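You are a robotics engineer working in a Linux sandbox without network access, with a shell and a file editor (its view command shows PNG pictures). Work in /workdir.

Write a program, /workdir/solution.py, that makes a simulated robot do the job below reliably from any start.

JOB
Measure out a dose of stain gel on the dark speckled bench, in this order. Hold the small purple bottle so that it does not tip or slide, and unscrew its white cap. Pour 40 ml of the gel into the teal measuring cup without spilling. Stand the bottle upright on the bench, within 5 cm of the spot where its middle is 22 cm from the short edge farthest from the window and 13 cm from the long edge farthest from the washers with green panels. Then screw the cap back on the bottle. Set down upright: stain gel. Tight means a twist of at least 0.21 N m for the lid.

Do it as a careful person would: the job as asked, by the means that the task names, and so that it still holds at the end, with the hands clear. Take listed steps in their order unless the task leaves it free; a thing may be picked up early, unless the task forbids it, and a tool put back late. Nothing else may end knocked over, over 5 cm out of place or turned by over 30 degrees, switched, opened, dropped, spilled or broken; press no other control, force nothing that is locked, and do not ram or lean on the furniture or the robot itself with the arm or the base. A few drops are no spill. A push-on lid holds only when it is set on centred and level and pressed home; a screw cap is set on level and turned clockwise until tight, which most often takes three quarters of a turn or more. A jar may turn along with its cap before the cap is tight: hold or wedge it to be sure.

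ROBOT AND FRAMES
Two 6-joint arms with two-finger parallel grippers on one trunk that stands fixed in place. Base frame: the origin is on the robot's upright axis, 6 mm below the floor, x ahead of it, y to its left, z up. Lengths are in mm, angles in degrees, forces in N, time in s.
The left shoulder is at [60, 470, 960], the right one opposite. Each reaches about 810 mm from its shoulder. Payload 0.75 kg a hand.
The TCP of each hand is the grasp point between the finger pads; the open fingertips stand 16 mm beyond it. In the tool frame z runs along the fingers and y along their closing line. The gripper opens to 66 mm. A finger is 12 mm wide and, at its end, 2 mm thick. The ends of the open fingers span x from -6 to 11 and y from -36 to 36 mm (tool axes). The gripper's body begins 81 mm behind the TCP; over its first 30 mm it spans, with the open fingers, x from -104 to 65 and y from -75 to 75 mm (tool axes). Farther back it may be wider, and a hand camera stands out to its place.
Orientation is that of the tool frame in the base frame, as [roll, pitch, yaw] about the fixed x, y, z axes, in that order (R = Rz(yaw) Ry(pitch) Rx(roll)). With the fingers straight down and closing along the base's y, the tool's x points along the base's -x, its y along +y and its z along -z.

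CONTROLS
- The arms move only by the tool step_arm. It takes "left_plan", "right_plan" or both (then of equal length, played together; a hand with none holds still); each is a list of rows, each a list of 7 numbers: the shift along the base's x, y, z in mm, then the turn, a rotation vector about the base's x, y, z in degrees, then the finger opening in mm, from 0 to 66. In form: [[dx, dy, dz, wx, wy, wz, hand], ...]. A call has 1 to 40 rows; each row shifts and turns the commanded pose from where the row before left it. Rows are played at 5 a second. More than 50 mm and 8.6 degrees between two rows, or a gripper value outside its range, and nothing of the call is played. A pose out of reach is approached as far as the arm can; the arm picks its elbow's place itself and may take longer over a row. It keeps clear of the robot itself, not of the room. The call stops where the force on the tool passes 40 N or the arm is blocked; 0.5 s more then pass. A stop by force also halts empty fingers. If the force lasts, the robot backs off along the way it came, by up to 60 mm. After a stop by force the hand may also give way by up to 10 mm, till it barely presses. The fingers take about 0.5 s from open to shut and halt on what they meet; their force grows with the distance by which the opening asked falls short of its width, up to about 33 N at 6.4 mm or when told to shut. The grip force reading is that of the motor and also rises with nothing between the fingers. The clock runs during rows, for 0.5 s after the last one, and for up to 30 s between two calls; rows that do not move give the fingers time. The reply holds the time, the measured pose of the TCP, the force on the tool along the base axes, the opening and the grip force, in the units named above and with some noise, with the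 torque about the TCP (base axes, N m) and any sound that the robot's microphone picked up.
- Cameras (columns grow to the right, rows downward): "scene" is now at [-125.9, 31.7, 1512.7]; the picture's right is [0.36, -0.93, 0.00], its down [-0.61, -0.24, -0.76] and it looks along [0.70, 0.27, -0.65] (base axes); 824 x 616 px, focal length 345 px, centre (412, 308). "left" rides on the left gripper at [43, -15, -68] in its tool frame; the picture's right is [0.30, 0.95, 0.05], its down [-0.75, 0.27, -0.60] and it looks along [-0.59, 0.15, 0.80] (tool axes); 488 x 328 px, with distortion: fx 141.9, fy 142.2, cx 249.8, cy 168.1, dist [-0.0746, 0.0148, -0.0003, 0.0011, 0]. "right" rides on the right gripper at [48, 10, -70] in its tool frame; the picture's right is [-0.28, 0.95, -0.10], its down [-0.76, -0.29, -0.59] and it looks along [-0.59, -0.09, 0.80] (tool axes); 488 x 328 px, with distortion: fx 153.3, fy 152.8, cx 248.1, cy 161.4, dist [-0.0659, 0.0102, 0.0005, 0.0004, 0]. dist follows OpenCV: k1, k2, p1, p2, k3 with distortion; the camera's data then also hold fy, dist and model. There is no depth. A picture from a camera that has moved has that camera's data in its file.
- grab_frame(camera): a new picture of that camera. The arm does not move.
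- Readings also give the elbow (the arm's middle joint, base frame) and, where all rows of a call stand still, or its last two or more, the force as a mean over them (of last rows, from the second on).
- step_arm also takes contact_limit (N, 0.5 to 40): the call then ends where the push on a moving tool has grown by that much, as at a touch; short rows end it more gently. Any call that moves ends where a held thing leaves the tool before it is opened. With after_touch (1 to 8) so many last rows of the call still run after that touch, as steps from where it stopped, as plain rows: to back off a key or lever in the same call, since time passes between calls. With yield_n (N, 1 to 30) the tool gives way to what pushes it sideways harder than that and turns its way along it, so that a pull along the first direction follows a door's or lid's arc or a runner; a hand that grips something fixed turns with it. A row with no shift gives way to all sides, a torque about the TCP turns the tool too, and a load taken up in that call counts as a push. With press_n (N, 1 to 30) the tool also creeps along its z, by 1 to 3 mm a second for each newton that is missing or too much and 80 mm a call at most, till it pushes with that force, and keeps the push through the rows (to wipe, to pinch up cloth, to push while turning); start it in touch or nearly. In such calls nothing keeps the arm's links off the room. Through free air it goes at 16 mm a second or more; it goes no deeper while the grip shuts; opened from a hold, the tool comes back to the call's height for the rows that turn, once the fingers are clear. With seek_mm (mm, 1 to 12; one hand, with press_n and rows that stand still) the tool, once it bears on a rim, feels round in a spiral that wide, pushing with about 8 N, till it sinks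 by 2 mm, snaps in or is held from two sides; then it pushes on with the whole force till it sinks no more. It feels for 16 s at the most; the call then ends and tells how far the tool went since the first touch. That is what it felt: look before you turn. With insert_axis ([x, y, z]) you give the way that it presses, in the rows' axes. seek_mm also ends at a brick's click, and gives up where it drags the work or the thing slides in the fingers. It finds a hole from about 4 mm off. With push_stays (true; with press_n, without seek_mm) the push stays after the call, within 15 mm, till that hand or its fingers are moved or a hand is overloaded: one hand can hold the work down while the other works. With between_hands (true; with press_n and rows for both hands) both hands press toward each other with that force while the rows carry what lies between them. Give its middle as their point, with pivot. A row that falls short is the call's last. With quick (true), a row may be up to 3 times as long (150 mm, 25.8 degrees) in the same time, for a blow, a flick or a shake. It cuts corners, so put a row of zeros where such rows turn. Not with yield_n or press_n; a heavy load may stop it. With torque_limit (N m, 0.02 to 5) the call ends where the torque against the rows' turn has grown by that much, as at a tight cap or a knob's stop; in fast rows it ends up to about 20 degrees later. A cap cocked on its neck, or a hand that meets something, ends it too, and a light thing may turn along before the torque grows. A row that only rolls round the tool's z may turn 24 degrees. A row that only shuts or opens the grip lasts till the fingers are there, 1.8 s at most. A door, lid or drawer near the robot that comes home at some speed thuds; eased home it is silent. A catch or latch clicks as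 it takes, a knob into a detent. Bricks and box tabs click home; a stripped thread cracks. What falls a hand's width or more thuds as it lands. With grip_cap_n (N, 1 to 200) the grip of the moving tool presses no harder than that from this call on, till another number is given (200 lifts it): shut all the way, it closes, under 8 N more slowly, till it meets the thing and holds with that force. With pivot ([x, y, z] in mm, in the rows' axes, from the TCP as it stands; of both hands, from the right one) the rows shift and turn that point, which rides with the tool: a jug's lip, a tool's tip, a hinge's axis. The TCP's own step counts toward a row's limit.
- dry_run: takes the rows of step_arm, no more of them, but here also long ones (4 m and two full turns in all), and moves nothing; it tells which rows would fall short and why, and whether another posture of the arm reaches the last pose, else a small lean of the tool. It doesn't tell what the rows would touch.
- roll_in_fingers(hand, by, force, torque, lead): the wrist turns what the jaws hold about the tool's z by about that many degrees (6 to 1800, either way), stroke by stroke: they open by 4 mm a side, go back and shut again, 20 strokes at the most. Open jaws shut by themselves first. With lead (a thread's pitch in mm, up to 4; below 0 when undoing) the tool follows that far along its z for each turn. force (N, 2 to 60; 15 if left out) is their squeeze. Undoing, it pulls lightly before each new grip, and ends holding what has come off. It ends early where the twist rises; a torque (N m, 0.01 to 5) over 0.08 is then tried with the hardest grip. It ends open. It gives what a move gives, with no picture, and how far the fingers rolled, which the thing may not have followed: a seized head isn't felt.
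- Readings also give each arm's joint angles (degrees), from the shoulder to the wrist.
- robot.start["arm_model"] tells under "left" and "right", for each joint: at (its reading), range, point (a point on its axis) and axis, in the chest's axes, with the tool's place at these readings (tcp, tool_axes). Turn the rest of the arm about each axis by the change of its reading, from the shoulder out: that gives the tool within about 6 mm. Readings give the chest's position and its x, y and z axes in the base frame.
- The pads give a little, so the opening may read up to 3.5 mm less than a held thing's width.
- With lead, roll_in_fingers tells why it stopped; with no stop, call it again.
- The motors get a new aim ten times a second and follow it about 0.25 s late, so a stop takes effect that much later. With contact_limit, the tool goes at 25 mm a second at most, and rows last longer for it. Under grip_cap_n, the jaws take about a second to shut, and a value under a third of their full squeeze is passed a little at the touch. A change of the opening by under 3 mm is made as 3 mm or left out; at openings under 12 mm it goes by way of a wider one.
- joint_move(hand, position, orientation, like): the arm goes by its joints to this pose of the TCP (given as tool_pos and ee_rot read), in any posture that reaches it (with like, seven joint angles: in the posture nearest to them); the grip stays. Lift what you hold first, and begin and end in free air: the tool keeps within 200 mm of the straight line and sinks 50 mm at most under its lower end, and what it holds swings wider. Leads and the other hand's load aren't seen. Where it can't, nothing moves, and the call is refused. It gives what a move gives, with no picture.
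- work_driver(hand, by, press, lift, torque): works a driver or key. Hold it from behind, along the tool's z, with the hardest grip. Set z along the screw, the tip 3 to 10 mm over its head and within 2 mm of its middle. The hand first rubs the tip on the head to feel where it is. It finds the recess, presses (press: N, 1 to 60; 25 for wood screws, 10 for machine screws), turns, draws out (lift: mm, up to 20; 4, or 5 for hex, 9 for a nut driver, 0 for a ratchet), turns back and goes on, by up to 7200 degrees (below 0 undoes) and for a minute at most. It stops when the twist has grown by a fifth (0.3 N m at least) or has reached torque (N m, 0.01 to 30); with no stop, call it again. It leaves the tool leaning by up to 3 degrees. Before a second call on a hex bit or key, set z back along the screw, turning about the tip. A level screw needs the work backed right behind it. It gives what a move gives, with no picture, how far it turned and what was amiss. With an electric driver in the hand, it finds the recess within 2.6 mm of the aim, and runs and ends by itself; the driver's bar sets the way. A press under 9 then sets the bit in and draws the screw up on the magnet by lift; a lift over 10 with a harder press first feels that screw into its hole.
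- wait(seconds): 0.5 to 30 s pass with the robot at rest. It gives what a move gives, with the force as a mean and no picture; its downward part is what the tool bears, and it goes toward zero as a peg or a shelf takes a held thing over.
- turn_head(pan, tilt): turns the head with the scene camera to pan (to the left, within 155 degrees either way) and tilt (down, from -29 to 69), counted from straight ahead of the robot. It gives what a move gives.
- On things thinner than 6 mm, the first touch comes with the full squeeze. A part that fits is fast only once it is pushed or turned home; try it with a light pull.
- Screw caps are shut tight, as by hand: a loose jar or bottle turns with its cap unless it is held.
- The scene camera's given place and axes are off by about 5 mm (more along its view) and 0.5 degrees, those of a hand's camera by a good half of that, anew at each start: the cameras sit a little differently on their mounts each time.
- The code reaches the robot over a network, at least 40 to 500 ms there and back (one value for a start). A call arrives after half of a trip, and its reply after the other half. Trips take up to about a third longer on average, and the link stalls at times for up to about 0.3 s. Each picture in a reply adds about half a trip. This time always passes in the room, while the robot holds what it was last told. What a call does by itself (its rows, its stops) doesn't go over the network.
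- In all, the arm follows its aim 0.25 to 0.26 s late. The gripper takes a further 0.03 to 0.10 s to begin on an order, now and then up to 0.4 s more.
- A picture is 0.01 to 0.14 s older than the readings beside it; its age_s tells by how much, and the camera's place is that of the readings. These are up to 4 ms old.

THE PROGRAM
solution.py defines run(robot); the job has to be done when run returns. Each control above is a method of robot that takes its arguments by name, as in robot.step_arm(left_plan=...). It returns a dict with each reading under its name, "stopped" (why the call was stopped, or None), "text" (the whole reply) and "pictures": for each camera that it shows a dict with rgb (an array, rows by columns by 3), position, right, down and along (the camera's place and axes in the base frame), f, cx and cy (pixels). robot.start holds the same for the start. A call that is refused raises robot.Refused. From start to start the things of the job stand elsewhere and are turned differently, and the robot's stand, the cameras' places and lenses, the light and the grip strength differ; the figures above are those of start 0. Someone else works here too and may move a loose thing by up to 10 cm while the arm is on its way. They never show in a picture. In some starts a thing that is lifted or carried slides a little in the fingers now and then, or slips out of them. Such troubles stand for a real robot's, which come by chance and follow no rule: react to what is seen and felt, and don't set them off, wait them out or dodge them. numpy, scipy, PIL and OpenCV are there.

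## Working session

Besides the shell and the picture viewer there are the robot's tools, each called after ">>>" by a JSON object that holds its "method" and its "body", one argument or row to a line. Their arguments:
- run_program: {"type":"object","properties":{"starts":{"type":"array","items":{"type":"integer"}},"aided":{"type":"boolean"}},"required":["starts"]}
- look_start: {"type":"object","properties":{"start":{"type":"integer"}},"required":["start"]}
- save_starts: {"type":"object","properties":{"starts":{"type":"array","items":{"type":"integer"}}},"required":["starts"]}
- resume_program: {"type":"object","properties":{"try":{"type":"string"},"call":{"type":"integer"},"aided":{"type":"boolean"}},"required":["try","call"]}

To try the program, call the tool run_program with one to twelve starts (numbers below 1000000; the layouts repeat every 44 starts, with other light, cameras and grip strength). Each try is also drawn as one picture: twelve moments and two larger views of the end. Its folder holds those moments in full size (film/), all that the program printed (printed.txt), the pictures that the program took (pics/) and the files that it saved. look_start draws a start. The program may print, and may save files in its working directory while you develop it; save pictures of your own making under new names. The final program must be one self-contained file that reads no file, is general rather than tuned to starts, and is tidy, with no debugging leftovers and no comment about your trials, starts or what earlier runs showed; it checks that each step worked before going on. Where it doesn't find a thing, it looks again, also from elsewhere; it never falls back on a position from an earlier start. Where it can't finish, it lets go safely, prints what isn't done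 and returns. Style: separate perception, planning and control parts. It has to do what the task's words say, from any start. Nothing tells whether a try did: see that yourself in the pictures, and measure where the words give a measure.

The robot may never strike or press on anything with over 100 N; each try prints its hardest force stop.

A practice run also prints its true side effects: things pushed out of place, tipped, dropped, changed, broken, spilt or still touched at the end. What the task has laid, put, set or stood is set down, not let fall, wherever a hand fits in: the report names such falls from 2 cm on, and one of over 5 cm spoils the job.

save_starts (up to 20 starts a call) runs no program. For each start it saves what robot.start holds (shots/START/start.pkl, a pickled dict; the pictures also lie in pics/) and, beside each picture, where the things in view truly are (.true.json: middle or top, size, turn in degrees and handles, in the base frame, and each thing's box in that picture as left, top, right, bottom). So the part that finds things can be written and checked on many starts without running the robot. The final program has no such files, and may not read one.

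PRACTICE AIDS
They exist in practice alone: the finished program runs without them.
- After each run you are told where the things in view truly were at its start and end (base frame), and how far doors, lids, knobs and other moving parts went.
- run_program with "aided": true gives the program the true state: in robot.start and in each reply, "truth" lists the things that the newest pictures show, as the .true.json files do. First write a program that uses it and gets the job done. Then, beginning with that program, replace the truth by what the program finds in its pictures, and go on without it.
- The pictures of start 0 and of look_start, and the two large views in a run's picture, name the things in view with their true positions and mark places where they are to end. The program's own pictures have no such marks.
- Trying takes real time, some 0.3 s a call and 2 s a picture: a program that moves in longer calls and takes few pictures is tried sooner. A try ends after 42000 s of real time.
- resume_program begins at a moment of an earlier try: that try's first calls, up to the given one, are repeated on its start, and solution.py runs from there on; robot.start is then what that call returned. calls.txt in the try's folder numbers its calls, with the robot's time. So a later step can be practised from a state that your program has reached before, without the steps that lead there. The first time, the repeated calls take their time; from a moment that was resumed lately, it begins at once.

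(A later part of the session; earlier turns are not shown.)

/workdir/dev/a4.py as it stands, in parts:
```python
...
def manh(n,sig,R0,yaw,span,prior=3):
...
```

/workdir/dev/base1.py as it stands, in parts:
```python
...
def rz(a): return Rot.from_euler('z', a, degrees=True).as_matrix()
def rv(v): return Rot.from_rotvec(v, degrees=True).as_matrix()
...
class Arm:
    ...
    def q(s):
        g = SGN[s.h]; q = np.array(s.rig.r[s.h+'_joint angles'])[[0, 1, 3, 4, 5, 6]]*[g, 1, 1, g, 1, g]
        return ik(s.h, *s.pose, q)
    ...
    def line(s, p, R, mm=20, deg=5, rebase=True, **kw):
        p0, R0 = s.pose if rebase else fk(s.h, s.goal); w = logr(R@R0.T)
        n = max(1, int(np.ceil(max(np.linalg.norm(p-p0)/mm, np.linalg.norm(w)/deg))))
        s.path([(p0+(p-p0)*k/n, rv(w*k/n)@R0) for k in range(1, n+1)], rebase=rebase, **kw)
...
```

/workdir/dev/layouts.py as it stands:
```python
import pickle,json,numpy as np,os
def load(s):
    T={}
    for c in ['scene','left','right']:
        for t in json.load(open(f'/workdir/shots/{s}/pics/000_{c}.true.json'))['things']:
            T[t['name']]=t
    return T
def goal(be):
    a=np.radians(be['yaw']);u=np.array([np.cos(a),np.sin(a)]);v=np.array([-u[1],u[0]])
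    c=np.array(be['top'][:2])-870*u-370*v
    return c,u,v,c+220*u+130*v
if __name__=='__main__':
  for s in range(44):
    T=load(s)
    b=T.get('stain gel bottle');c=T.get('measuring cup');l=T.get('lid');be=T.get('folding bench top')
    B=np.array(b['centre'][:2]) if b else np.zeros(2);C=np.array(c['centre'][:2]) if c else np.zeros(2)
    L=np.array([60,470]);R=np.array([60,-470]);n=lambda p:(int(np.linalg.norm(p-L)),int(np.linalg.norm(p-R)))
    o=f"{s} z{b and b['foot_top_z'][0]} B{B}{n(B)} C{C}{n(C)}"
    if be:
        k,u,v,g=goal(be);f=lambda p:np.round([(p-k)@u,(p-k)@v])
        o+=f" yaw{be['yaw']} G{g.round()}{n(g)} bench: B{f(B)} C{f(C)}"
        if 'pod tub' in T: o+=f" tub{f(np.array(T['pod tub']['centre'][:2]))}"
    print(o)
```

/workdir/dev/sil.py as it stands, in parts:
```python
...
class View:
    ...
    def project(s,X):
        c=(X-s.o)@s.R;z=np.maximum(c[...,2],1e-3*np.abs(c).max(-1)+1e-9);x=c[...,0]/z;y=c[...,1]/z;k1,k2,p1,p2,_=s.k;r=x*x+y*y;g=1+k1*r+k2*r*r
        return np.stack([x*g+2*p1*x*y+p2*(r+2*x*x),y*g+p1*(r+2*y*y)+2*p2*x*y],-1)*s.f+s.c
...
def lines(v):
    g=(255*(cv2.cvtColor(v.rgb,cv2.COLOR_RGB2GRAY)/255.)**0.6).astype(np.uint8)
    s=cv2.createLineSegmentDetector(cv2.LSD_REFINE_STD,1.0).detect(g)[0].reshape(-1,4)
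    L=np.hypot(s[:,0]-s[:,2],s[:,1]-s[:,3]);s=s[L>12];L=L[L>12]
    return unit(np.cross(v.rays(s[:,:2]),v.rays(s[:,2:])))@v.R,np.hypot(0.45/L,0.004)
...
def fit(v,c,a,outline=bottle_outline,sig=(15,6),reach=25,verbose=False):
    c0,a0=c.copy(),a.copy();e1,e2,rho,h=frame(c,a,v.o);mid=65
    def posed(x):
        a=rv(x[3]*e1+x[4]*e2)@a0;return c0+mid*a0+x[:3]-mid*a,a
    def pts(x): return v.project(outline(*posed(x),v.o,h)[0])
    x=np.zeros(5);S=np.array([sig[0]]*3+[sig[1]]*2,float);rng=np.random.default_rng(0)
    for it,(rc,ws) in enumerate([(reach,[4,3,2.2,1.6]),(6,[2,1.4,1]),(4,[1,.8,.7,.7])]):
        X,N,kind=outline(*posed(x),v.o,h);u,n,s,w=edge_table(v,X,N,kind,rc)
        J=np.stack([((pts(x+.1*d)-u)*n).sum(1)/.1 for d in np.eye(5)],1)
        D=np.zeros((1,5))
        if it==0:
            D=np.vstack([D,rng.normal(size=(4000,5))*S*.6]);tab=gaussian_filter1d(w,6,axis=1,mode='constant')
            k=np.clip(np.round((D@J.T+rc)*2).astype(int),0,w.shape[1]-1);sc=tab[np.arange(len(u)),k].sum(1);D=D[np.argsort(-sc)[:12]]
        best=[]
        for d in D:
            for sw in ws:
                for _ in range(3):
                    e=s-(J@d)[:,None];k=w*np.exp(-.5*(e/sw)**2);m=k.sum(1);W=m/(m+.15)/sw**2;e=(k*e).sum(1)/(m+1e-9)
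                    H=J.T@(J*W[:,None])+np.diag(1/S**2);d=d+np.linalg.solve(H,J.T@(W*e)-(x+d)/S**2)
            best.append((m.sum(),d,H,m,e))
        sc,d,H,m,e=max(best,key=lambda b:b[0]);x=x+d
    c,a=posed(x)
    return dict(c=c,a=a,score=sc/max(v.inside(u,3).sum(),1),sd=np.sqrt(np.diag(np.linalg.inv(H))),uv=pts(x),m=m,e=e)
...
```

```bash
cd /workdir/dev; cat > a6.py <<'E'
from a4 import *
import layouts
out=[]
for s in (0,1,3,8,12,41):
    d=pickle.load(open(f'../shots/{s}/start.pkl','rb'));be=layouts.load(s)['folding bench top'];v=View(d['pictures']['scene'])
    n,sig=lines(v);w,sd=manh(n,sig,v.R,be['yaw'],2);yaw=be['yaw']-w[2];v.R=rv(w*[1,1,0])@v.R
    A=rz(yaw);c=np.array(be['top'])-A@[900,400,0]
    a,b=np.meshgrid(np.arange(900,-150,-3.5),np.arange(700,-150,-3.5));X=c+np.stack([b,a,a*0],-1)@A.T
    g=np.log(cv2.cvtColor(v.rgb,cv2.COLOR_RGB2GRAY).astype(np.float32)+10);g=cv2.GaussianBlur(g,(0,0),.9)
    xx=cv2.Sobel(g,-1,2,0,ksize=3);yy=cv2.Sobel(g,-1,0,2,ksize=3);xy=cv2.Sobel(g,-1,1,1,ksize=3)
    lam=-(xx+yy)/2-np.hypot((xx-yy)/2,xy);sp=cv2.GaussianBlur(np.clip(lam,0,.3),(0,0),2)
    m=v.project(X).astype(np.float32);im=cv2.remap(v.rgb[:,:,::-1].copy(),m,None,cv2.INTER_CUBIC);im=(255*(im/255.)**.6).astype(np.uint8)
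    t=cv2.cvtColor(np.clip(cv2.remap(sp,m,None,1)*4000,0,255).astype(np.uint8),cv2.COLOR_GRAY2BGR)
    for i in (im,t):
        for p in ((900/3.5,200),(100/3.5,200)): cv2.circle(i,(int(p[0]),p[1]),2,(0,255,0),-1)
    out.append(np.vstack([im,t]))
cv2.imwrite('/tmp/a.png',np.hstack(out))
E
python3 a6.py
```

```text
(no output)
```

View /tmp/a.png

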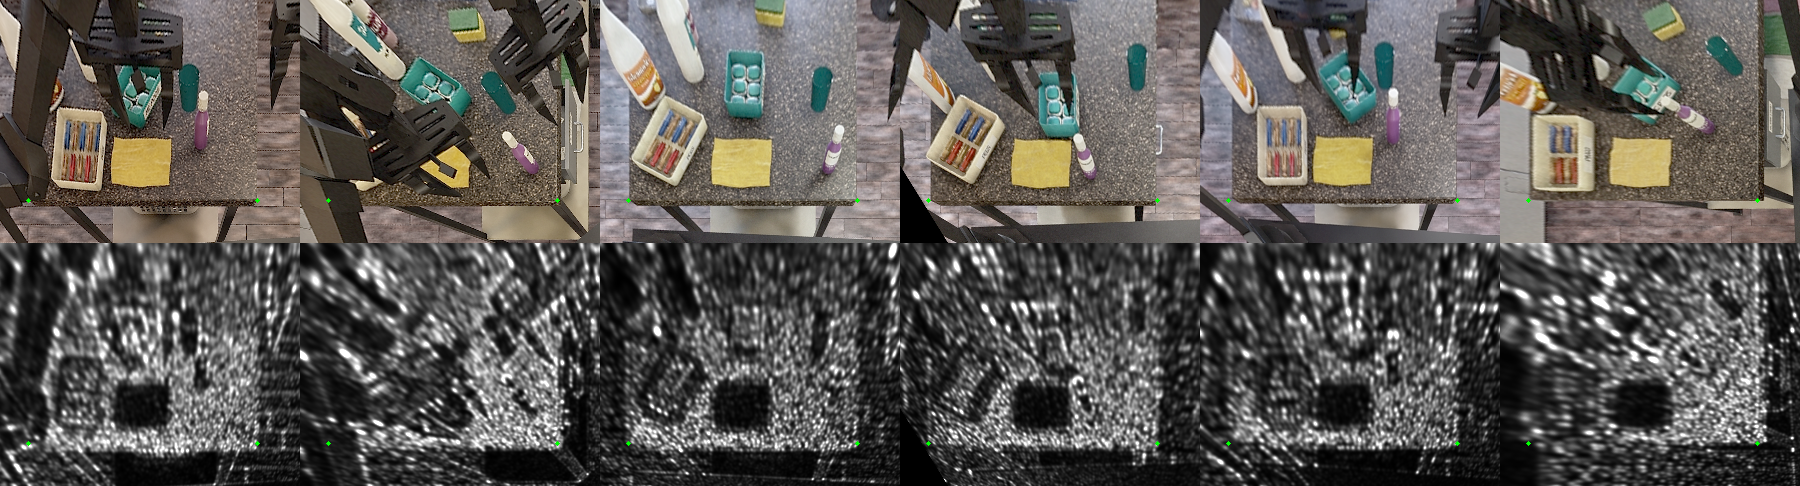

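```bash
mkdir -p /workdir/src; cd /workdir/src; cat > 0_geometry.py <<'E'
import cv2
import numpy as np
from scipy.ndimage import gaussian_filter1d
from scipy.spatial.transform import Rotation

# =============================================================================
# Geometry and kinematics (mm, degrees, base frame)
# =============================================================================

UP = np.array([0.0, 0.0, 1.0])
HANDS = ("left", "right")
SIDE = {"left": -1.0, "right": 1.0}
SHOULDER = {"left": np.array([60.0, 470.0, 959.8]), "right": np.array([60.0, -470.0, 959.8])}
UPPER_ARM, FOREARM, HAND_LENGTH, ELBOW_CRANK = 305.8, 300.0, 199.7, 11.23


def norm(v):
    return np.linalg.norm(v, axis=-1)


def unit(v):
    return v / np.maximum(norm(v), 1e-12)[..., None]


def flat(v):
    return v * [1.0, 1.0, 0.0]


def wrap(angle):
    return (angle + 180.0) % 360.0 - 180.0


def bearing(v):
    return np.degrees(np.arctan2(v[..., 1], v[..., 0]))


def angle_between(a, b):
    return np.degrees(np.arccos(np.clip(unit(a) @ unit(b), -1.0, 1.0)))


def turn(vector):
    """Rotation matrix of a rotation vector."""
    return cv2.Rodrigues(np.radians(np.asarray(vector, float)))[0]


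def turn_vector(matrix):
    """Rotation vector of a rotation matrix."""
    return Rotation.from_matrix(matrix).as_rotvec(degrees=True)


def about_y(angle):
    return turn([0.0, angle, 0.0])


def about_z(angle):
    return turn([0.0, 0.0, angle])


def turn_onto(a, b):
    """Smallest rotation that takes direction a to direction b."""
    return turn(unit(np.cross(a, b)) * angle_between(a, b))


def side_grip(heading, pitch, roll=0.0):
    """Tool axes with the fingers along a heading and pitched below the horizontal."""
    return about_z(heading) @ about_y(90.0 + pitch) @ about_z(roll)


def forward(hand, q):
    """TCP and tool axes at six joint angles."""
    axes = about_z(q[0])
    elbow = SHOULDER[hand] + UPPER_ARM * (axes @ about_y(q[1] + ELBOW_CRANK))[:, 2]
    axes = axes @ about_y(q[1] + q[2])
    wrist = elbow + FOREARM * axes[:, 2]
    axes = axes @ about_z(q[3]) @ about_y(q[4]) @ about_z(q[5])
    return wrist + HAND_LENGTH * axes[:, 2], axes


def wrist_offset(hand, tcp, axes):
    return tcp - HAND_LENGTH * axes[:, 2] - SHOULDER[hand]


def inverse(hand, tcp, axes, near=None):
    """Joint angles for a tool pose: with the wrist bent up, or else closest to `near`."""
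    wrist = wrist_offset(hand, tcp, axes)
    span = min(norm(wrist), UPPER_ARM + FOREARM - 0.01)
    slope = angle_between(wrist, UP)
    excess = UPPER_ARM ** 2 - FOREARM ** 2
    upper = slope - np.degrees(np.arccos((span ** 2 + excess) / (2 * UPPER_ARM * span)))
    lower = slope + np.degrees(np.arccos((span ** 2 - excess) / (2 * FOREARM * span)))
    arm = [bearing(wrist), upper - ELBOW_CRANK, lower - upper + ELBOW_CRANK]
    rest = (about_z(arm[0]) @ about_y(lower)).T @ axes
    twist, bend = bearing(rest[:, 2]), angle_between(rest[:, 2], UP)
    roll = np.degrees(np.arctan2(rest[2, 1], -rest[2, 0]))
    bent_up = np.array(arm + [wrap(twist + 180.0), -bend, wrap(roll + 180.0)])
    if near is None:
        return bent_up
    return min(bent_up, np.array(arm + [twist, bend, roll]), key=lambda q: np.abs(q - near).sum())


def read_pose(reading, hand):
    axes = Rotation.from_euler("xyz", reading[hand + "_ee_rot"], degrees=True).as_matrix()
    return np.array(reading[hand + "_tool_pos"], float), axes


def read_joints(reading, hand):
    """Motor angles, refined by the tool's pose, which is reported more finely."""
    mirror = np.array([SIDE[hand], 1, 1, SIDE[hand], 1, SIDE[hand]])
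    coarse = np.delete(reading[hand + "_joint angles"], 2) * mirror
    return inverse(hand, *read_pose(reading, hand), coarse)


E
cat > 1_perception.py <<'E'
# =============================================================================
# Perception
# =============================================================================


class View:
    """A picture with its camera; `axes` and `origin` take camera to base coordinates."""

    def __init__(self, name, picture, reading):
        self.name, self.rgb = name, np.ascontiguousarray(picture["rgb"], np.uint8)
        self.smooth = cv2.GaussianBlur(self.rgb.astype(np.float32), (0, 0), 0.7)
        self.focal = np.array([picture["f"], picture.get("fy", picture["f"])])
        self.centre = np.array([picture["cx"], picture["cy"]]) - 0.5
        self.distortion = np.array(picture.get("dist", np.zeros(5)))[:4]
        u, _, vt = np.linalg.svd(np.array([picture["right"], picture["down"], picture["along"]]).T)
        self.origin, self.axes = np.array(picture["position"], float), u @ vt
        self.joints, self.mount = None, (self.origin, self.axes)
        if name in HANDS:
            tcp, axes = read_pose(reading, name)
            self.joints = read_joints(reading, name)
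            self.mount = (axes.T @ (self.origin - tcp), axes.T @ self.axes)

    def _lens(self, x, y):
        k1, k2, p1, p2 = self.distortion
        r2 = x * x + y * y
        return (1 + k1 * r2 + k2 * r2 * r2,
                2 * p1 * x * y + p2 * (r2 + 2 * x * x),
                p1 * (r2 + 2 * y * y) + 2 * p2 * x * y)

    def project(self, points):
        local = (points - self.origin) @ self.axes
        depth = np.maximum(local[..., 2], 0.05 * np.abs(local).max(-1) + 1e-9)
        x, y = local[..., 0] / depth, local[..., 1] / depth
        gain, dx, dy = self._lens(x, y)
        return np.stack([x * gain + dx, y * gain + dy], -1) * self.focal + self.centre

    def rays(self, pixels):
        seen = (np.asarray(pixels, float) - self.centre) / self.focal
        x, y = seen[..., 0], seen[..., 1]
        for _ in range(20 if self.distortion.any() else 0):
            gain, dx, dy = self._lens(x, y)
            x, y = (seen[..., 0] - dx) / gain, (seen[..., 1] - dy) / gain
        return unit(np.stack([x, y, np.ones_like(x)], -1)) @ self.axes.T

    def shows(self, pixels, margin=3):
        size = np.array(self.rgb.shape[1::-1])
        return ((pixels > margin) & (pixels < size - 1 - margin)).all(-1)

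    def lines(self):
        """Straight edges: normals of their planes of sight (camera axes) and angular noise."""
        grey = cv2.cvtColor(self.rgb, cv2.COLOR_RGB2GRAY)
        grey = (255 * (grey / 255.0) ** 0.6).astype(np.uint8)
        found = cv2.createLineSegmentDetector(cv2.LSD_REFINE_STD, 1.0).detect(grey)[0]
        ends = np.zeros((0, 2, 2)) if found is None else found.reshape(-1, 2, 2)
        ends = ends[norm(ends[:, 0] - ends[:, 1]) > 12]
        normals = unit(np.cross(self.rays(ends[:, 0]), self.rays(ends[:, 1]))) @ self.axes
        return normals, np.hypot(0.45 / norm(ends[:, 0] - ends[:, 1]), 0.004)


def sample(image, pixels):
    """Bilinear samples at an array of pixels; zero outside the picture."""
    where = np.clip(pixels, -9, 9999).astype(np.float32).reshape(1, -1, 2)
    parts = [cv2.remap(image, where[:, k:k + 30000], None, cv2.INTER_LINEAR)[0]
             for k in range(0, where.shape[1], 30000)]
    return np.concatenate(parts).reshape(pixels.shape[:-1] + image.shape[2:])


def ramp(value, low, high):
    return np.clip((value - low) / (high - low), 0.0, 1.0)


def purple(rgb):
    return ramp((np.minimum(rgb[..., 0], rgb[..., 2]) - rgb[..., 1]) / (rgb.max(-1) + 8), 0.05, 0.22)


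def teal(rgb):
    return ramp((np.minimum(rgb[..., 1], rgb[..., 2]) - rgb[..., 0]) / (rgb.max(-1) + 8), 0.12, 0.40)


def pale(rgb):
    return ramp((rgb.max(-1) - rgb.min(-1)) / (rgb.max(-1) + 8), 0.55, 0.40)


class Lathe:
    """A one-coloured solid of revolution, given as rows of (height, radius)."""

    def __init__(self, profile, colour, ends, pitch=3.0):
        self.profile, self.colour, self.ends = np.array(profile, float), colour, ends
        self.heights = np.arange(self.profile[0, 0] + pitch, self.profile[-1, 0] - 1.0, pitch)
        self.radii = self.radius(self.heights)
        self.slopes = self.radius(self.heights + 0.5) - self.radius(self.heights - 0.5)

    def radius(self, height):
        return np.interp(height, *self.profile.T)

    def outline(self, foot, axis, eye, level):
        """Silhouette points and outward normals for an eye about `level` above the foot."""
        height = (eye - foot) @ axis
        toward = eye - foot - height * axis
        near = unit(toward)
        side = np.cross(axis, near)
        cos = np.clip((self.radii - self.slopes * (self.heights - height)) / norm(toward), -0.98, 0.98)
        points, normals = [], []
        for sign in (1, -1):
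            out = np.outer(cos, near) + sign * np.outer(np.sqrt(1 - cos * cos), side)
            points.append(foot + np.outer(self.heights, axis) + self.radii[:, None] * out)
            normals.append(unit(out - np.outer(self.slopes, axis)))
        for sign in self.ends:
            end, radius = self.profile[-1 if sign > 0 else 0]
            angles = np.radians(np.linspace(-62, 62, 12) + 180 * (sign * (level - end) > 0))
            out = np.outer(np.cos(angles), near) + np.outer(np.sin(angles), side)
            points.append(foot + end * axis + radius * out)
            normal = unit(np.cross(np.cross(axis, out), points[-1] - eye))
            normals.append(normal * sign * np.sign(normal @ axis)[:, None])
        return np.vstack(points), np.vstack(normals)

    def edge_weight(self, inner, outer):
        """How well the colours on either side of an edge suit this solid's outline."""
        if self.colour is pale:
            return pale(inner) * np.where(inner.sum(-1) > outer.sum(-1), 1.0, 0.3)
        return np.maximum(self.colour(inner) * (1 - 0.8 * self.colour(outer)), 0.15)


BODY = Lathe([(0.7, 21), (3, 22), (70, 22), (75, 21.5), (80, 19.8), (90, 15.2), (100, 10.8)], purple, [-1])
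CAP_ON = Lathe([(110, 12.6), (130, 12.6), (131.5, 12.1)], pale, [1], pitch=2.0)
CUP_WALL = Lathe([(0.5, 27.5), (75, 31.5)], teal, [-1, 1])
SHUT_BOTTLE, CUP = (BODY, CAP_ON), (CUP_WALL,)


class Sighting:
    """A fitted outline: foot point, axis, share of the outline found, covariance of the place."""

    def __init__(self, foot, axis, score, spread):
        self.foot, self.axis, self.score, self.spread = foot, axis, score, spread


def edge_candidates(view, part, points, normals, reach):
    """Edges across a projected outline: pixel, image normal, offsets along it, their weights."""
    pixels = view.project(points)
    along = unit(view.project(points + 0.1 * np.cross(normals, unit(points - view.origin))) - pixels)
    across = along[:, ::-1] * [-1, 1]
    across *= np.sign(((view.project(points + 0.1 * normals) - pixels) * across).sum(1))[:, None]
    steps = np.arange(-reach - 2.5, reach + 2.6, 0.5)
    grid = pixels[:, None] + steps[:, None] * across[:, None]
    colours = sum(sample(view.smooth, grid + k * along[:, None]) for k in (-1, 0, 1)) / 3
    inner, outer = colours[:, :-10], colours[:, 10:]
    slope = norm(colours[:, 6:-4] - colours[:, 4:-6])
    contrast = (slope / (0.04 * (inner.max(-1) + outer.max(-1)) + 2)) ** 2
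    before, after = np.roll(slope, 1, 1), np.roll(slope, -1, 1)
    peak = (slope >= before) & (slope > after) & view.shows(grid[:, 5:-5], 4)
    peak[:, [0, -1]] = False
    fine = 0.25 * (before - after) / np.minimum(before - 2 * slope + after, -1e-6)
    weights = part.edge_weight(inner, outer) * contrast / (1 + contrast) * peak
    return pixels, across, steps[5:-5] + fine * peak, weights


def fit_outline(view, shape, foot, axis=UP, slack=6.0, lean=0.4, pivot=70.0):
    """Fit a shape's silhouette to the picture, within about `slack` mm and `lean` degrees."""
    level = (view.origin - foot) @ axis
    near = unit(view.origin - foot - level * axis)
    side = np.cross(axis, near)
    prior = np.array([slack] * 3 + [lean] * 2)

    def posed(x):
        tilted = turn(x[3] * near + x[4] * side) @ axis
        return foot + x[:3] + pivot * (axis - tilted), tilted

    def outlines(x):
        return [part.outline(*posed(x), view.origin, level) for part in shape]

    def descend(step, widths):
        for width in np.repeat(widths, 3):
            misses = offsets - (jacobian @ step)[:, None]
            votes = weights * np.exp(-0.5 * (misses / width) ** 2)
            support = votes.sum(1)
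            trust = support / (support + 0.15) / width ** 2
            miss = (votes * misses).sum(1) / (support + 1e-9)
            information = jacobian.T @ (jacobian * trust[:, None]) + np.diag(prior ** -2.0)
            pull = jacobian.T @ (trust * miss) - (state + step) / prior ** 2
            step = step + np.linalg.solve(information, pull)
        return support.sum(), step, information

    scale = view.focal[0] / norm(foot + pivot * axis - view.origin)
    state = np.zeros(5)
    stages = [(int(np.clip(2 * slack * scale, 6, 30)), [3, 2.2, 1.6]), (6, [1.6, 1.0]), (4, [0.8, 0.7])]
    for stage, (reach, widths) in enumerate(stages):
        found = [edge_candidates(view, part, *line, reach) for part, line in zip(shape, outlines(state))]
        pixels, across, offsets, weights = (np.concatenate(column) for column in zip(*found))
        moved = [view.project(np.vstack([line[0] for line in outlines(state + 0.1 * d)])) for d in np.eye(5)]
        jacobian = np.stack([((m - pixels) * across).sum(1) / 0.1 for m in moved], 1)
        starts = np.zeros((1, 5))
        if stage == 0:
            trials = np.random.default_rng(0).normal(size=(2000, 5)) * prior * 0.8
            cells = np.clip(np.round(2 * (trials @ jacobian.T + reach)), 0, weights.shape[1] - 1)
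            table = gaussian_filter1d(weights, 4, axis=1, mode="constant")
            merit = table[np.arange(len(pixels)), cells.astype(int)].sum(1)
            starts = np.vstack([starts, trials[np.argsort(-merit)[:6]]])
        total, step, information = max((descend(s, widths) for s in starts), key=lambda fit: fit[0])
        state = state + step
    score = total / max(view.shows(pixels).sum(), 0.3 * len(pixels))
    return Sighting(*posed(state), score, np.linalg.inv(information)[:3, :3])


def best_place(view, shape, feet):
    """Of many foot points, the one where an upright shape covers its colour best, and how well."""
    part = shape[0]
    mask = part.colour(view.smooth).astype(np.float32)
    heights, radii = part.heights[1::3], part.radii[1::3]
    spine = feet[:, None] + np.outer(heights, UP)
    likely = sample(mask, view.project(spine)).mean(1) > 0.15
    if not likely.any():
        return feet[0], 0.0
    feet, spine = feet[likely], spine[likely]
    side = unit(np.cross(UP, view.origin - feet))[:, None] * radii[:, None]

    def cover(image, *fractions):
        return np.mean([sample(image, view.project(spine + f * side)).mean(1) for f in fractions], 0)

    merit = cover(mask, -0.75, -0.4, 0, 0.4, 0.75) - cover(mask, -1.35, 1.35)
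    near = unit(flat(view.origin - feet))
    top, top_radius = shape[-1].profile[-1]
    beyond = np.stack([feet - 8 * UP + part.radii[0] * near,
                       feet + (top + 8) * UP + top_radius * near * np.sign(feet[:, 2:] + top - view.origin[2])], 1)
    merit -= 0.4 * sample(mask, view.project(beyond)).mean(1)
    if CAP_ON in shape:
        cap = sample(view.smooth, view.project(feet[:, None] + np.outer([116, 122, 128], UP)))
        shoulder = sample(view.smooth, view.project(feet[:, None] + np.outer([84, 90, 96], UP)))
        brighter = ramp(cap[..., 1] / (shoulder[..., 1].mean(1, keepdims=True) + 5), 1.2, 2.5)
        merit += 0.4 * ((pale(cap) * brighter).mean(1) - 0.5)
    return feet[np.argmax(merit)], merit.max()


def lattice(centre, spans, step):
    ticks = [np.arange(-(span // step), span // step + 1) * step for span in spans]
    return centre + np.stack(np.meshgrid(*ticks, indexing="ij"), -1).reshape(-1, len(spans))


def find_upright(view, shape, around, span, rise=0.0):
    """Look for a standing shape within `span` mm of a foot point and `rise` mm of its height."""
    step = max(3.0, min(span / 12, 6.0))
    foot, merit = best_place(view, shape, lattice(around, [span, span, rise], step))
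    if merit < 0.35:
        return None
    sighting = fit_outline(view, shape, foot, slack=8.0)
    return sighting if sighting.score > 0.2 else None


def room_alignment(normals, noise, room, trials):
    """The turn that lines up edges' planes of sight with the room's axes, and its covariance."""
    turned = Rotation.from_rotvec(-trials, degrees=True).as_matrix() @ room
    misses = np.abs(np.einsum("ni,tik->tnk", normals, turned)).min(2)
    votes = np.exp(-0.5 * (misses / np.hypot(noise, 0.008)) ** 2) / np.sqrt(noise)
    correction = turn(trials[np.argmax(votes.sum(1))])
    for _ in range(20):
        planes = normals @ correction.T
        directions = room.T[np.abs(planes @ room).argmin(1)]
        miss = (planes * directions).sum(1)
        trust = noise ** -2.0 / (1 + (miss / noise / 1.5) ** 2) ** 2
        jacobian = np.cross(planes, directions)
        information = jacobian.T @ (jacobian * trust[:, None]) + 100 * np.eye(3)
        correction = turn(-np.degrees(np.linalg.solve(information, jacobian.T @ (trust * miss)))) @ correction
    return correction, np.linalg.inv(information) * np.degrees(1.0) ** 2


def window_heading(view):
    """Heading of the room axis that points at the window, or None if no window is in view."""
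    rows, columns = np.nonzero(view.smooth.min(-1) > 185)
    rays = view.rays(np.stack([columns, rows], -1))
    rays = rays[rays[:, 2] > -0.22]
    if len(rays) < 1500:
        return None
    normals, noise = view.lines()
    correction, _ = room_alignment(normals @ view.axes.T, noise, np.eye(3), np.outer(np.arange(-45, 45, 0.5), UP))
    headings = -turn_vector(correction)[2] + np.arange(4) * 90.0
    return wrap(headings[np.argmin(np.abs(wrap(headings - bearing(rays.mean(0)))))])


def find_bench_corner(view, room, height, thing):
    """The speckled top's corner away from the window and the washers, near a thing on the top.

    `room` has its x axis toward the window and its y axis toward the washers with green panels.
    """
    cell, slab = 3.0, 30.0
    grey = np.log(cv2.cvtColor(view.rgb, cv2.COLOR_RGB2GRAY).astype(np.float32) + 10)
    grey = cv2.GaussianBlur(grey, (0, 0), 0.9)
    xx, yy, xy = (cv2.Sobel(grey, -1, *order, ksize=3) for order in ((2, 0), (0, 2), (1, 1)))
    specks = np.clip(-(xx + yy) / 2 - np.hypot((xx - yy) / 2, xy), 0, 0.15)
    ticks = np.arange(-650.0, 500.0, cell)
    plan = np.stack(np.meshgrid(ticks, ticks, [0.0], indexing="ij"), -1)[:, :, 0]
    origin = flat(thing) + height * UP
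    texture = sample(specks, view.project(origin + plan @ room.T))
    sums = cv2.integral(texture)
    i, j = np.meshgrid(*[np.nonzero((ticks > -560) & (ticks < 0))[0]] * 2, indexing="ij")

    def mean(i0, i1, j0, j1):
        total = sums[i + i1, j + j1] - sums[i + i0, j + j1] - sums[i + i1, j + j0] + sums[i + i0, j + j0]
        return total / ((i1 - i0) * (j1 - j0))

    short = sum(mean(0, w, 0, 110) - mean(-w, 0, 0, 110) for w in (5, 20))
    long = sum(mean(0, 110, 0, w) - mean(0, 110, -w, 0) for w in (5, 20))
    best = np.unravel_index(np.argmax(short + long + 2 * np.minimum(short, long)), i.shape)
    if min(short[best], long[best]) < 0.5 * mean(0, 60, 0, 60)[best]:
        return None
    corner = np.array([ticks[i[best]], ticks[j[best]], 0.0])
    eye = (view.origin - origin) @ room
    corner += flat(np.maximum(corner - eye, 0.0)) * slab / eye[2]  # a visible side is speckled too
    return origin + room @ corner


E
cd ../dev; cat > lib.py <<'E'
import glob,pickle,sys,time
for _f in sorted(glob.glob('/workdir/src/[0-9]*.py')): exec(compile(open(_f).read(),_f,'exec'))
np.set_printoptions(precision=1,suppress=True,linewidth=200)
def thing(r,name):
    for x in r.get('truth') or []:
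        if x['name']==name and (name!='lid' or x['size'][0]<27): return x
def draw(v,items,sc=2,gamma=1):
    im=cv2.resize((255*(v.rgb[:,:,::-1]/255.)**gamma).astype(np.uint8),None,fx=sc,fy=sc,interpolation=cv2.INTER_CUBIC)
    for shape,s in items:
        if s is None: continue
        for part in shape:
            for u in v.project(part.outline(s.foot,s.axis,v.origin,(v.origin-s.foot)@s.axis)[0]): cv2.circle(im,tuple(np.clip((u+.5)*sc,-1e4,1e4).astype(int)),1,(0,255,0),-1)
    return im
def crop(im,c,w,h=None):
    h=h or w;im=cv2.copyMakeBorder(im,h,h,w,w,0);x=int(np.clip(c[0],0,im.shape[1]-2*w))+w//2;y=int(np.clip(c[1],0,im.shape[0]-2*h))+h//2;return im[y:y+h,x:x+w].copy()
def sheet(ims,cols,fn='/tmp/a.png'):
    h=max(i.shape[0] for i in ims);w=max(i.shape[1] for i in ims);M=np.zeros((-(-len(ims)//cols)*h,cols*w,3),np.uint8)
    for k,i in enumerate(ims): M[k//cols*h:k//cols*h+i.shape[0],k%cols*w:k%cols*w+i.shape[1]]=i
    cv2.imwrite(fn,M)
def label(im,t): cv2.putText(im,str(t),(3,12),0,0.42,(0,255,255),1);return im
E
cat > t_scene.py <<'E'
from lib import *
import layouts
for s in range(44):
    d=pickle.load(open(f'../shots/{s}/start.pkl','rb'));T=layouts.load(s);be=T.get('folding bench top');v=View('scene',d['pictures']['scene'],d)
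    B=np.array(T['stain gel bottle']['centre'])-64*UP;C=np.array(T['measuring cup']['centre'])-37.5*UP;t=time.time()
    w=window_heading(v);b=find_upright(v,SHUT_BOTTLE,np.array([500,0,B[2]]),900);c=find_upright(v,CUP,np.array([500,0,B[2]]),900)
    f=lambda x,X:f'{x.foot-X} {x.score:.2f}' if x else None
    k=find_bench_corner(v,about_z(w if w is not None else be['yaw']),B[2],B)
    print(s,be and be['yaw'],w and round(w,1),'B',f(b,B),'C',f(c,C),'K',k if k is None or not be else ((k-be['top'])@about_z(w or be['yaw'])+[900,400,0])[:2],f'{time.time()-t:.1f}s')
E
python3 t_scene.py
```

```text
0 -4.0 -3.5 B [-0.6  6.3  4.4] 0.65 C [-3.   6.2  6.3] 0.76 K [-6.7  4.9] 0.4s
1 -39.0 -39.0 B [-9.5  3.   2. ] 0.67 C [-10.6   4.5  -0.4] 0.89 K [-7.7 15.3] 0.4s
2 -41.0 -41.1 B [-2.3  2.7 13.1] 0.64 C [14.1  3.9  2. ] 0.88 K [16.3 29.5] 0.4s
3 3.0 2.6 B [-3.5  6.3  7.1] 0.53 C [4.  5.4 0.3] 0.84 K [-3.5  3.2] 0.4s
4 1.0 0.7 B [5.  0.  2.5] 0.65 C [ 9.8  1.3 -4.5] 0.92 K [4.4 2.7] 0.4s
5 -7.0 -7.4 B [-0.9 -0.7  7.1] 0.60 C [12.  -4.9 -1.1] 0.61 K [ -1.9 -14.7] 0.4s
6 -1.0 -0.8 B [-5.6  2.   1.5] 0.53 C [-2.7  1.8 -4.5] 0.92 K [-7.9 14.1] 0.4s
7 0.0 0.0 B [-11.9  -3.1   2.4] 0.56 C [-8.8 -1.6 -3.8] 0.94 K [-17.1  -7.7] 0.4s
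8 -2.0 -1.8 B [3.8 4.4 5.4] 0.49 C [8.2 3.8 2.9] 0.93 K [ 0.4 -0.9] 0.4s
9 -42.0 -41.6 B [-13.5  -0.2   9.6] 0.75 C [ 0.9 -1.2 -3. ] 0.71 K [ 4.5 14.4] 0.4s
10 -2.0 -2.0 B [ 4.7 -0.3  4.1] 0.72 C [6.9 0.2 1.5] 0.94 K [-0.4  0.2] 0.4s
11 None -93.7 B [-10.4   1.1   4.9] 0.74 C [-9.6  0.4  3.4] 0.92 K [ 345.2 -204.   879. ] 0.4s
12 4.0 3.8 B [-4.6  1.2  8.6] 0.70 C [ 8.3  2.9 -3.9] 0.87 K [3.7 1.5] 0.4s
13 -1.0 -1.2 B [ 1.5 -6.6  6.5] 0.57 C [ 8.2 -9.6 -0. ] 0.82 K [-9.9 52. ] 0.4s
14 -45.0 -45.2 B [-9.3 -3.8  9.8] 0.84 C [-20.1  -7.5  11.9] 0.29 K [  9.9 -31.2] 0.4s
15 1.0 None B [-12.   -3.7   5. ] 0.67 C [-8.1 -3.7  0.4] 0.86 K [-12.7  -8.6] 0.3s
16 6.0 None B [-6.3 -2.5 -0.6] 0.73 C [-87.   86.2  -3.5] 0.37 K [-12.5   5. ] 0.3s
17 4.0 4.6 B [-9.6  5.3  6.3] 0.68 C [-6.2  8.1  1.1] 0.91 K [-12.5   7.7] 0.4s
18 2.0 2.4 B [4.1 2.8 7.5] 0.52 C [22.6 -4.6 -7.8] 0.31 K [-0.9 -0.7] 0.4s
19 2.0 2.0 B [-6.5 -1.1 -2.6] 0.53 C [ -1.   -0.8 -11.7] 0.90 K [-13.    0.9] 0.4s
20 4.0 None B [ 5.   3.6 -0.8] 0.67 C [0.8 7.1 3.9] 0.86 K [-4.  -1.9] 0.3s
21 1.0 0.5 B [2.9 2.8 4.9] 0.56 C [3.6 3.2 4.4] 0.92 K [-0.6 -4.4] 0.4s
22 7.0 6.9 B [-11.1   1.7   3.1] 0.64 C [-38.    2.4   3. ] 0.33 K [-11.4  -0.2] 0.4s
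23 -42.0 -41.5 B [-4.   8.5  5.2] 0.55 C [-0.2  9.   1.9] 0.90 K [-13.6  15.7] 0.4s
24 3.0 3.1 B [-3.3 -1.2 -4.5] 0.60 C [-10.2  10.6  -1.9] 0.39 K [-11.8  -4.9] 0.4s
25 -4.0 -3.6 B [-8.7  0.6  0.2] 0.74 C [-8.9  2.8 -4.2] 0.93 K [-18.2   3.2] 0.4s
26 -4.0 None B [3.3 5.4 6.2] 0.44 C None K [-3.8 -0.4] 0.3s
27 -39.0 -38.7 B [-17.3  -0.6   6. ] 0.80 C [ -5.4 271.5   2.2] 0.30 K [ 1.9 12.7] 0.4s
28 -6.0 -6.0 B [-10.4   1.8   1.1] 0.77 C [-13.    4.7  -1.3] 0.95 K [-20.7   3.1] 0.4s
29 -5.0 -4.7 B [-8.2  3.5  8.3] 0.68 C [1.2 0.9 1.4] 0.92 K [-9.1 -1.5] 0.4s
30 -4.0 -4.1 B [-6.6  5.5 -0.6] 0.64 C [-2.8  5.4 -7.5] 0.66 K [-10.5   8.4] 0.4s
31 5.0 5.0 B [-9.9  0.7  1.7] 0.55 C [-4.3 -1.2 -5. ] 0.88 K [-10.1  -5.9] 0.4s
32 -1.0 -1.9 B [ 1.5 -3.8  6. ] 0.64 C [ 8.1 -4.8 -2.2] 0.80 K [  1.9 -13.6] 0.4s
33 -3.0 -2.6 B [-8.6  1.7  4.2] 0.58 C [ 5.6 -3.  -9.1] 0.85 K [-10.9   0.9] 0.4s
34 -1.0 None B [ 8.2 -1.2 -1.3] 0.67 C [-0.6 -1.7  4. ] 0.90 K [-2.4 -1.1] 0.3s
35 6.0 6.3 B [-6.  -4.2 -3.8] 0.70 C [-24.9  -6.2   9.9] 0.51 K [-16.1   4.1] 0.4s
36 3.0 3.1 B [-3.3 -1.4  4. ] 0.67 C [-0.8 -2.1 -1.2] 0.91 K [-7.4 -3.8] 0.4s
37 -47.0 -46.8 B [-15.9   1.7  11.2] 0.61 C [ 26.9 252.2   3.4] 0.26 K [ 2.9 -2.2] 0.4s
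38 -7.0 None B [-1.5 -5.3  4.9] 0.66 C [-1.2 -6.   3.1] 0.85 K [ -2.1 -11.1] 0.3s
39 None -83.5 B [-7.7  9.  10.5] 0.63 C [ 6.8 -1.2 -8.3] 0.84 K [ 213.9 -302.7  878. ] 0.4s
40 4.0 3.5 B [1.8 0.2 4.1] 0.74 C [-0.2  0.6  6. ] 0.91 K [-3.3 -5.2] 0.4s
41 -93.0 -92.8 B [-6.1  3.6  9.3] 0.48 C [-1.9 -1.  -1. ] 0.77 K [ 7.4 -4.8] 0.4s
42 -5.0 -4.7 B [-1.3 -1.3  0.7] 0.56 C [ 2.6 -3.9 -2.1] 0.89 K [-1.9  2.9] 0.4s
43 6.0 5.5 B [ 4.5 -4.1 -6.8] 0.76 C [-0.2 -4.9 -5.1] 0.64 K [-5.5 -6.3] 0.4s
```

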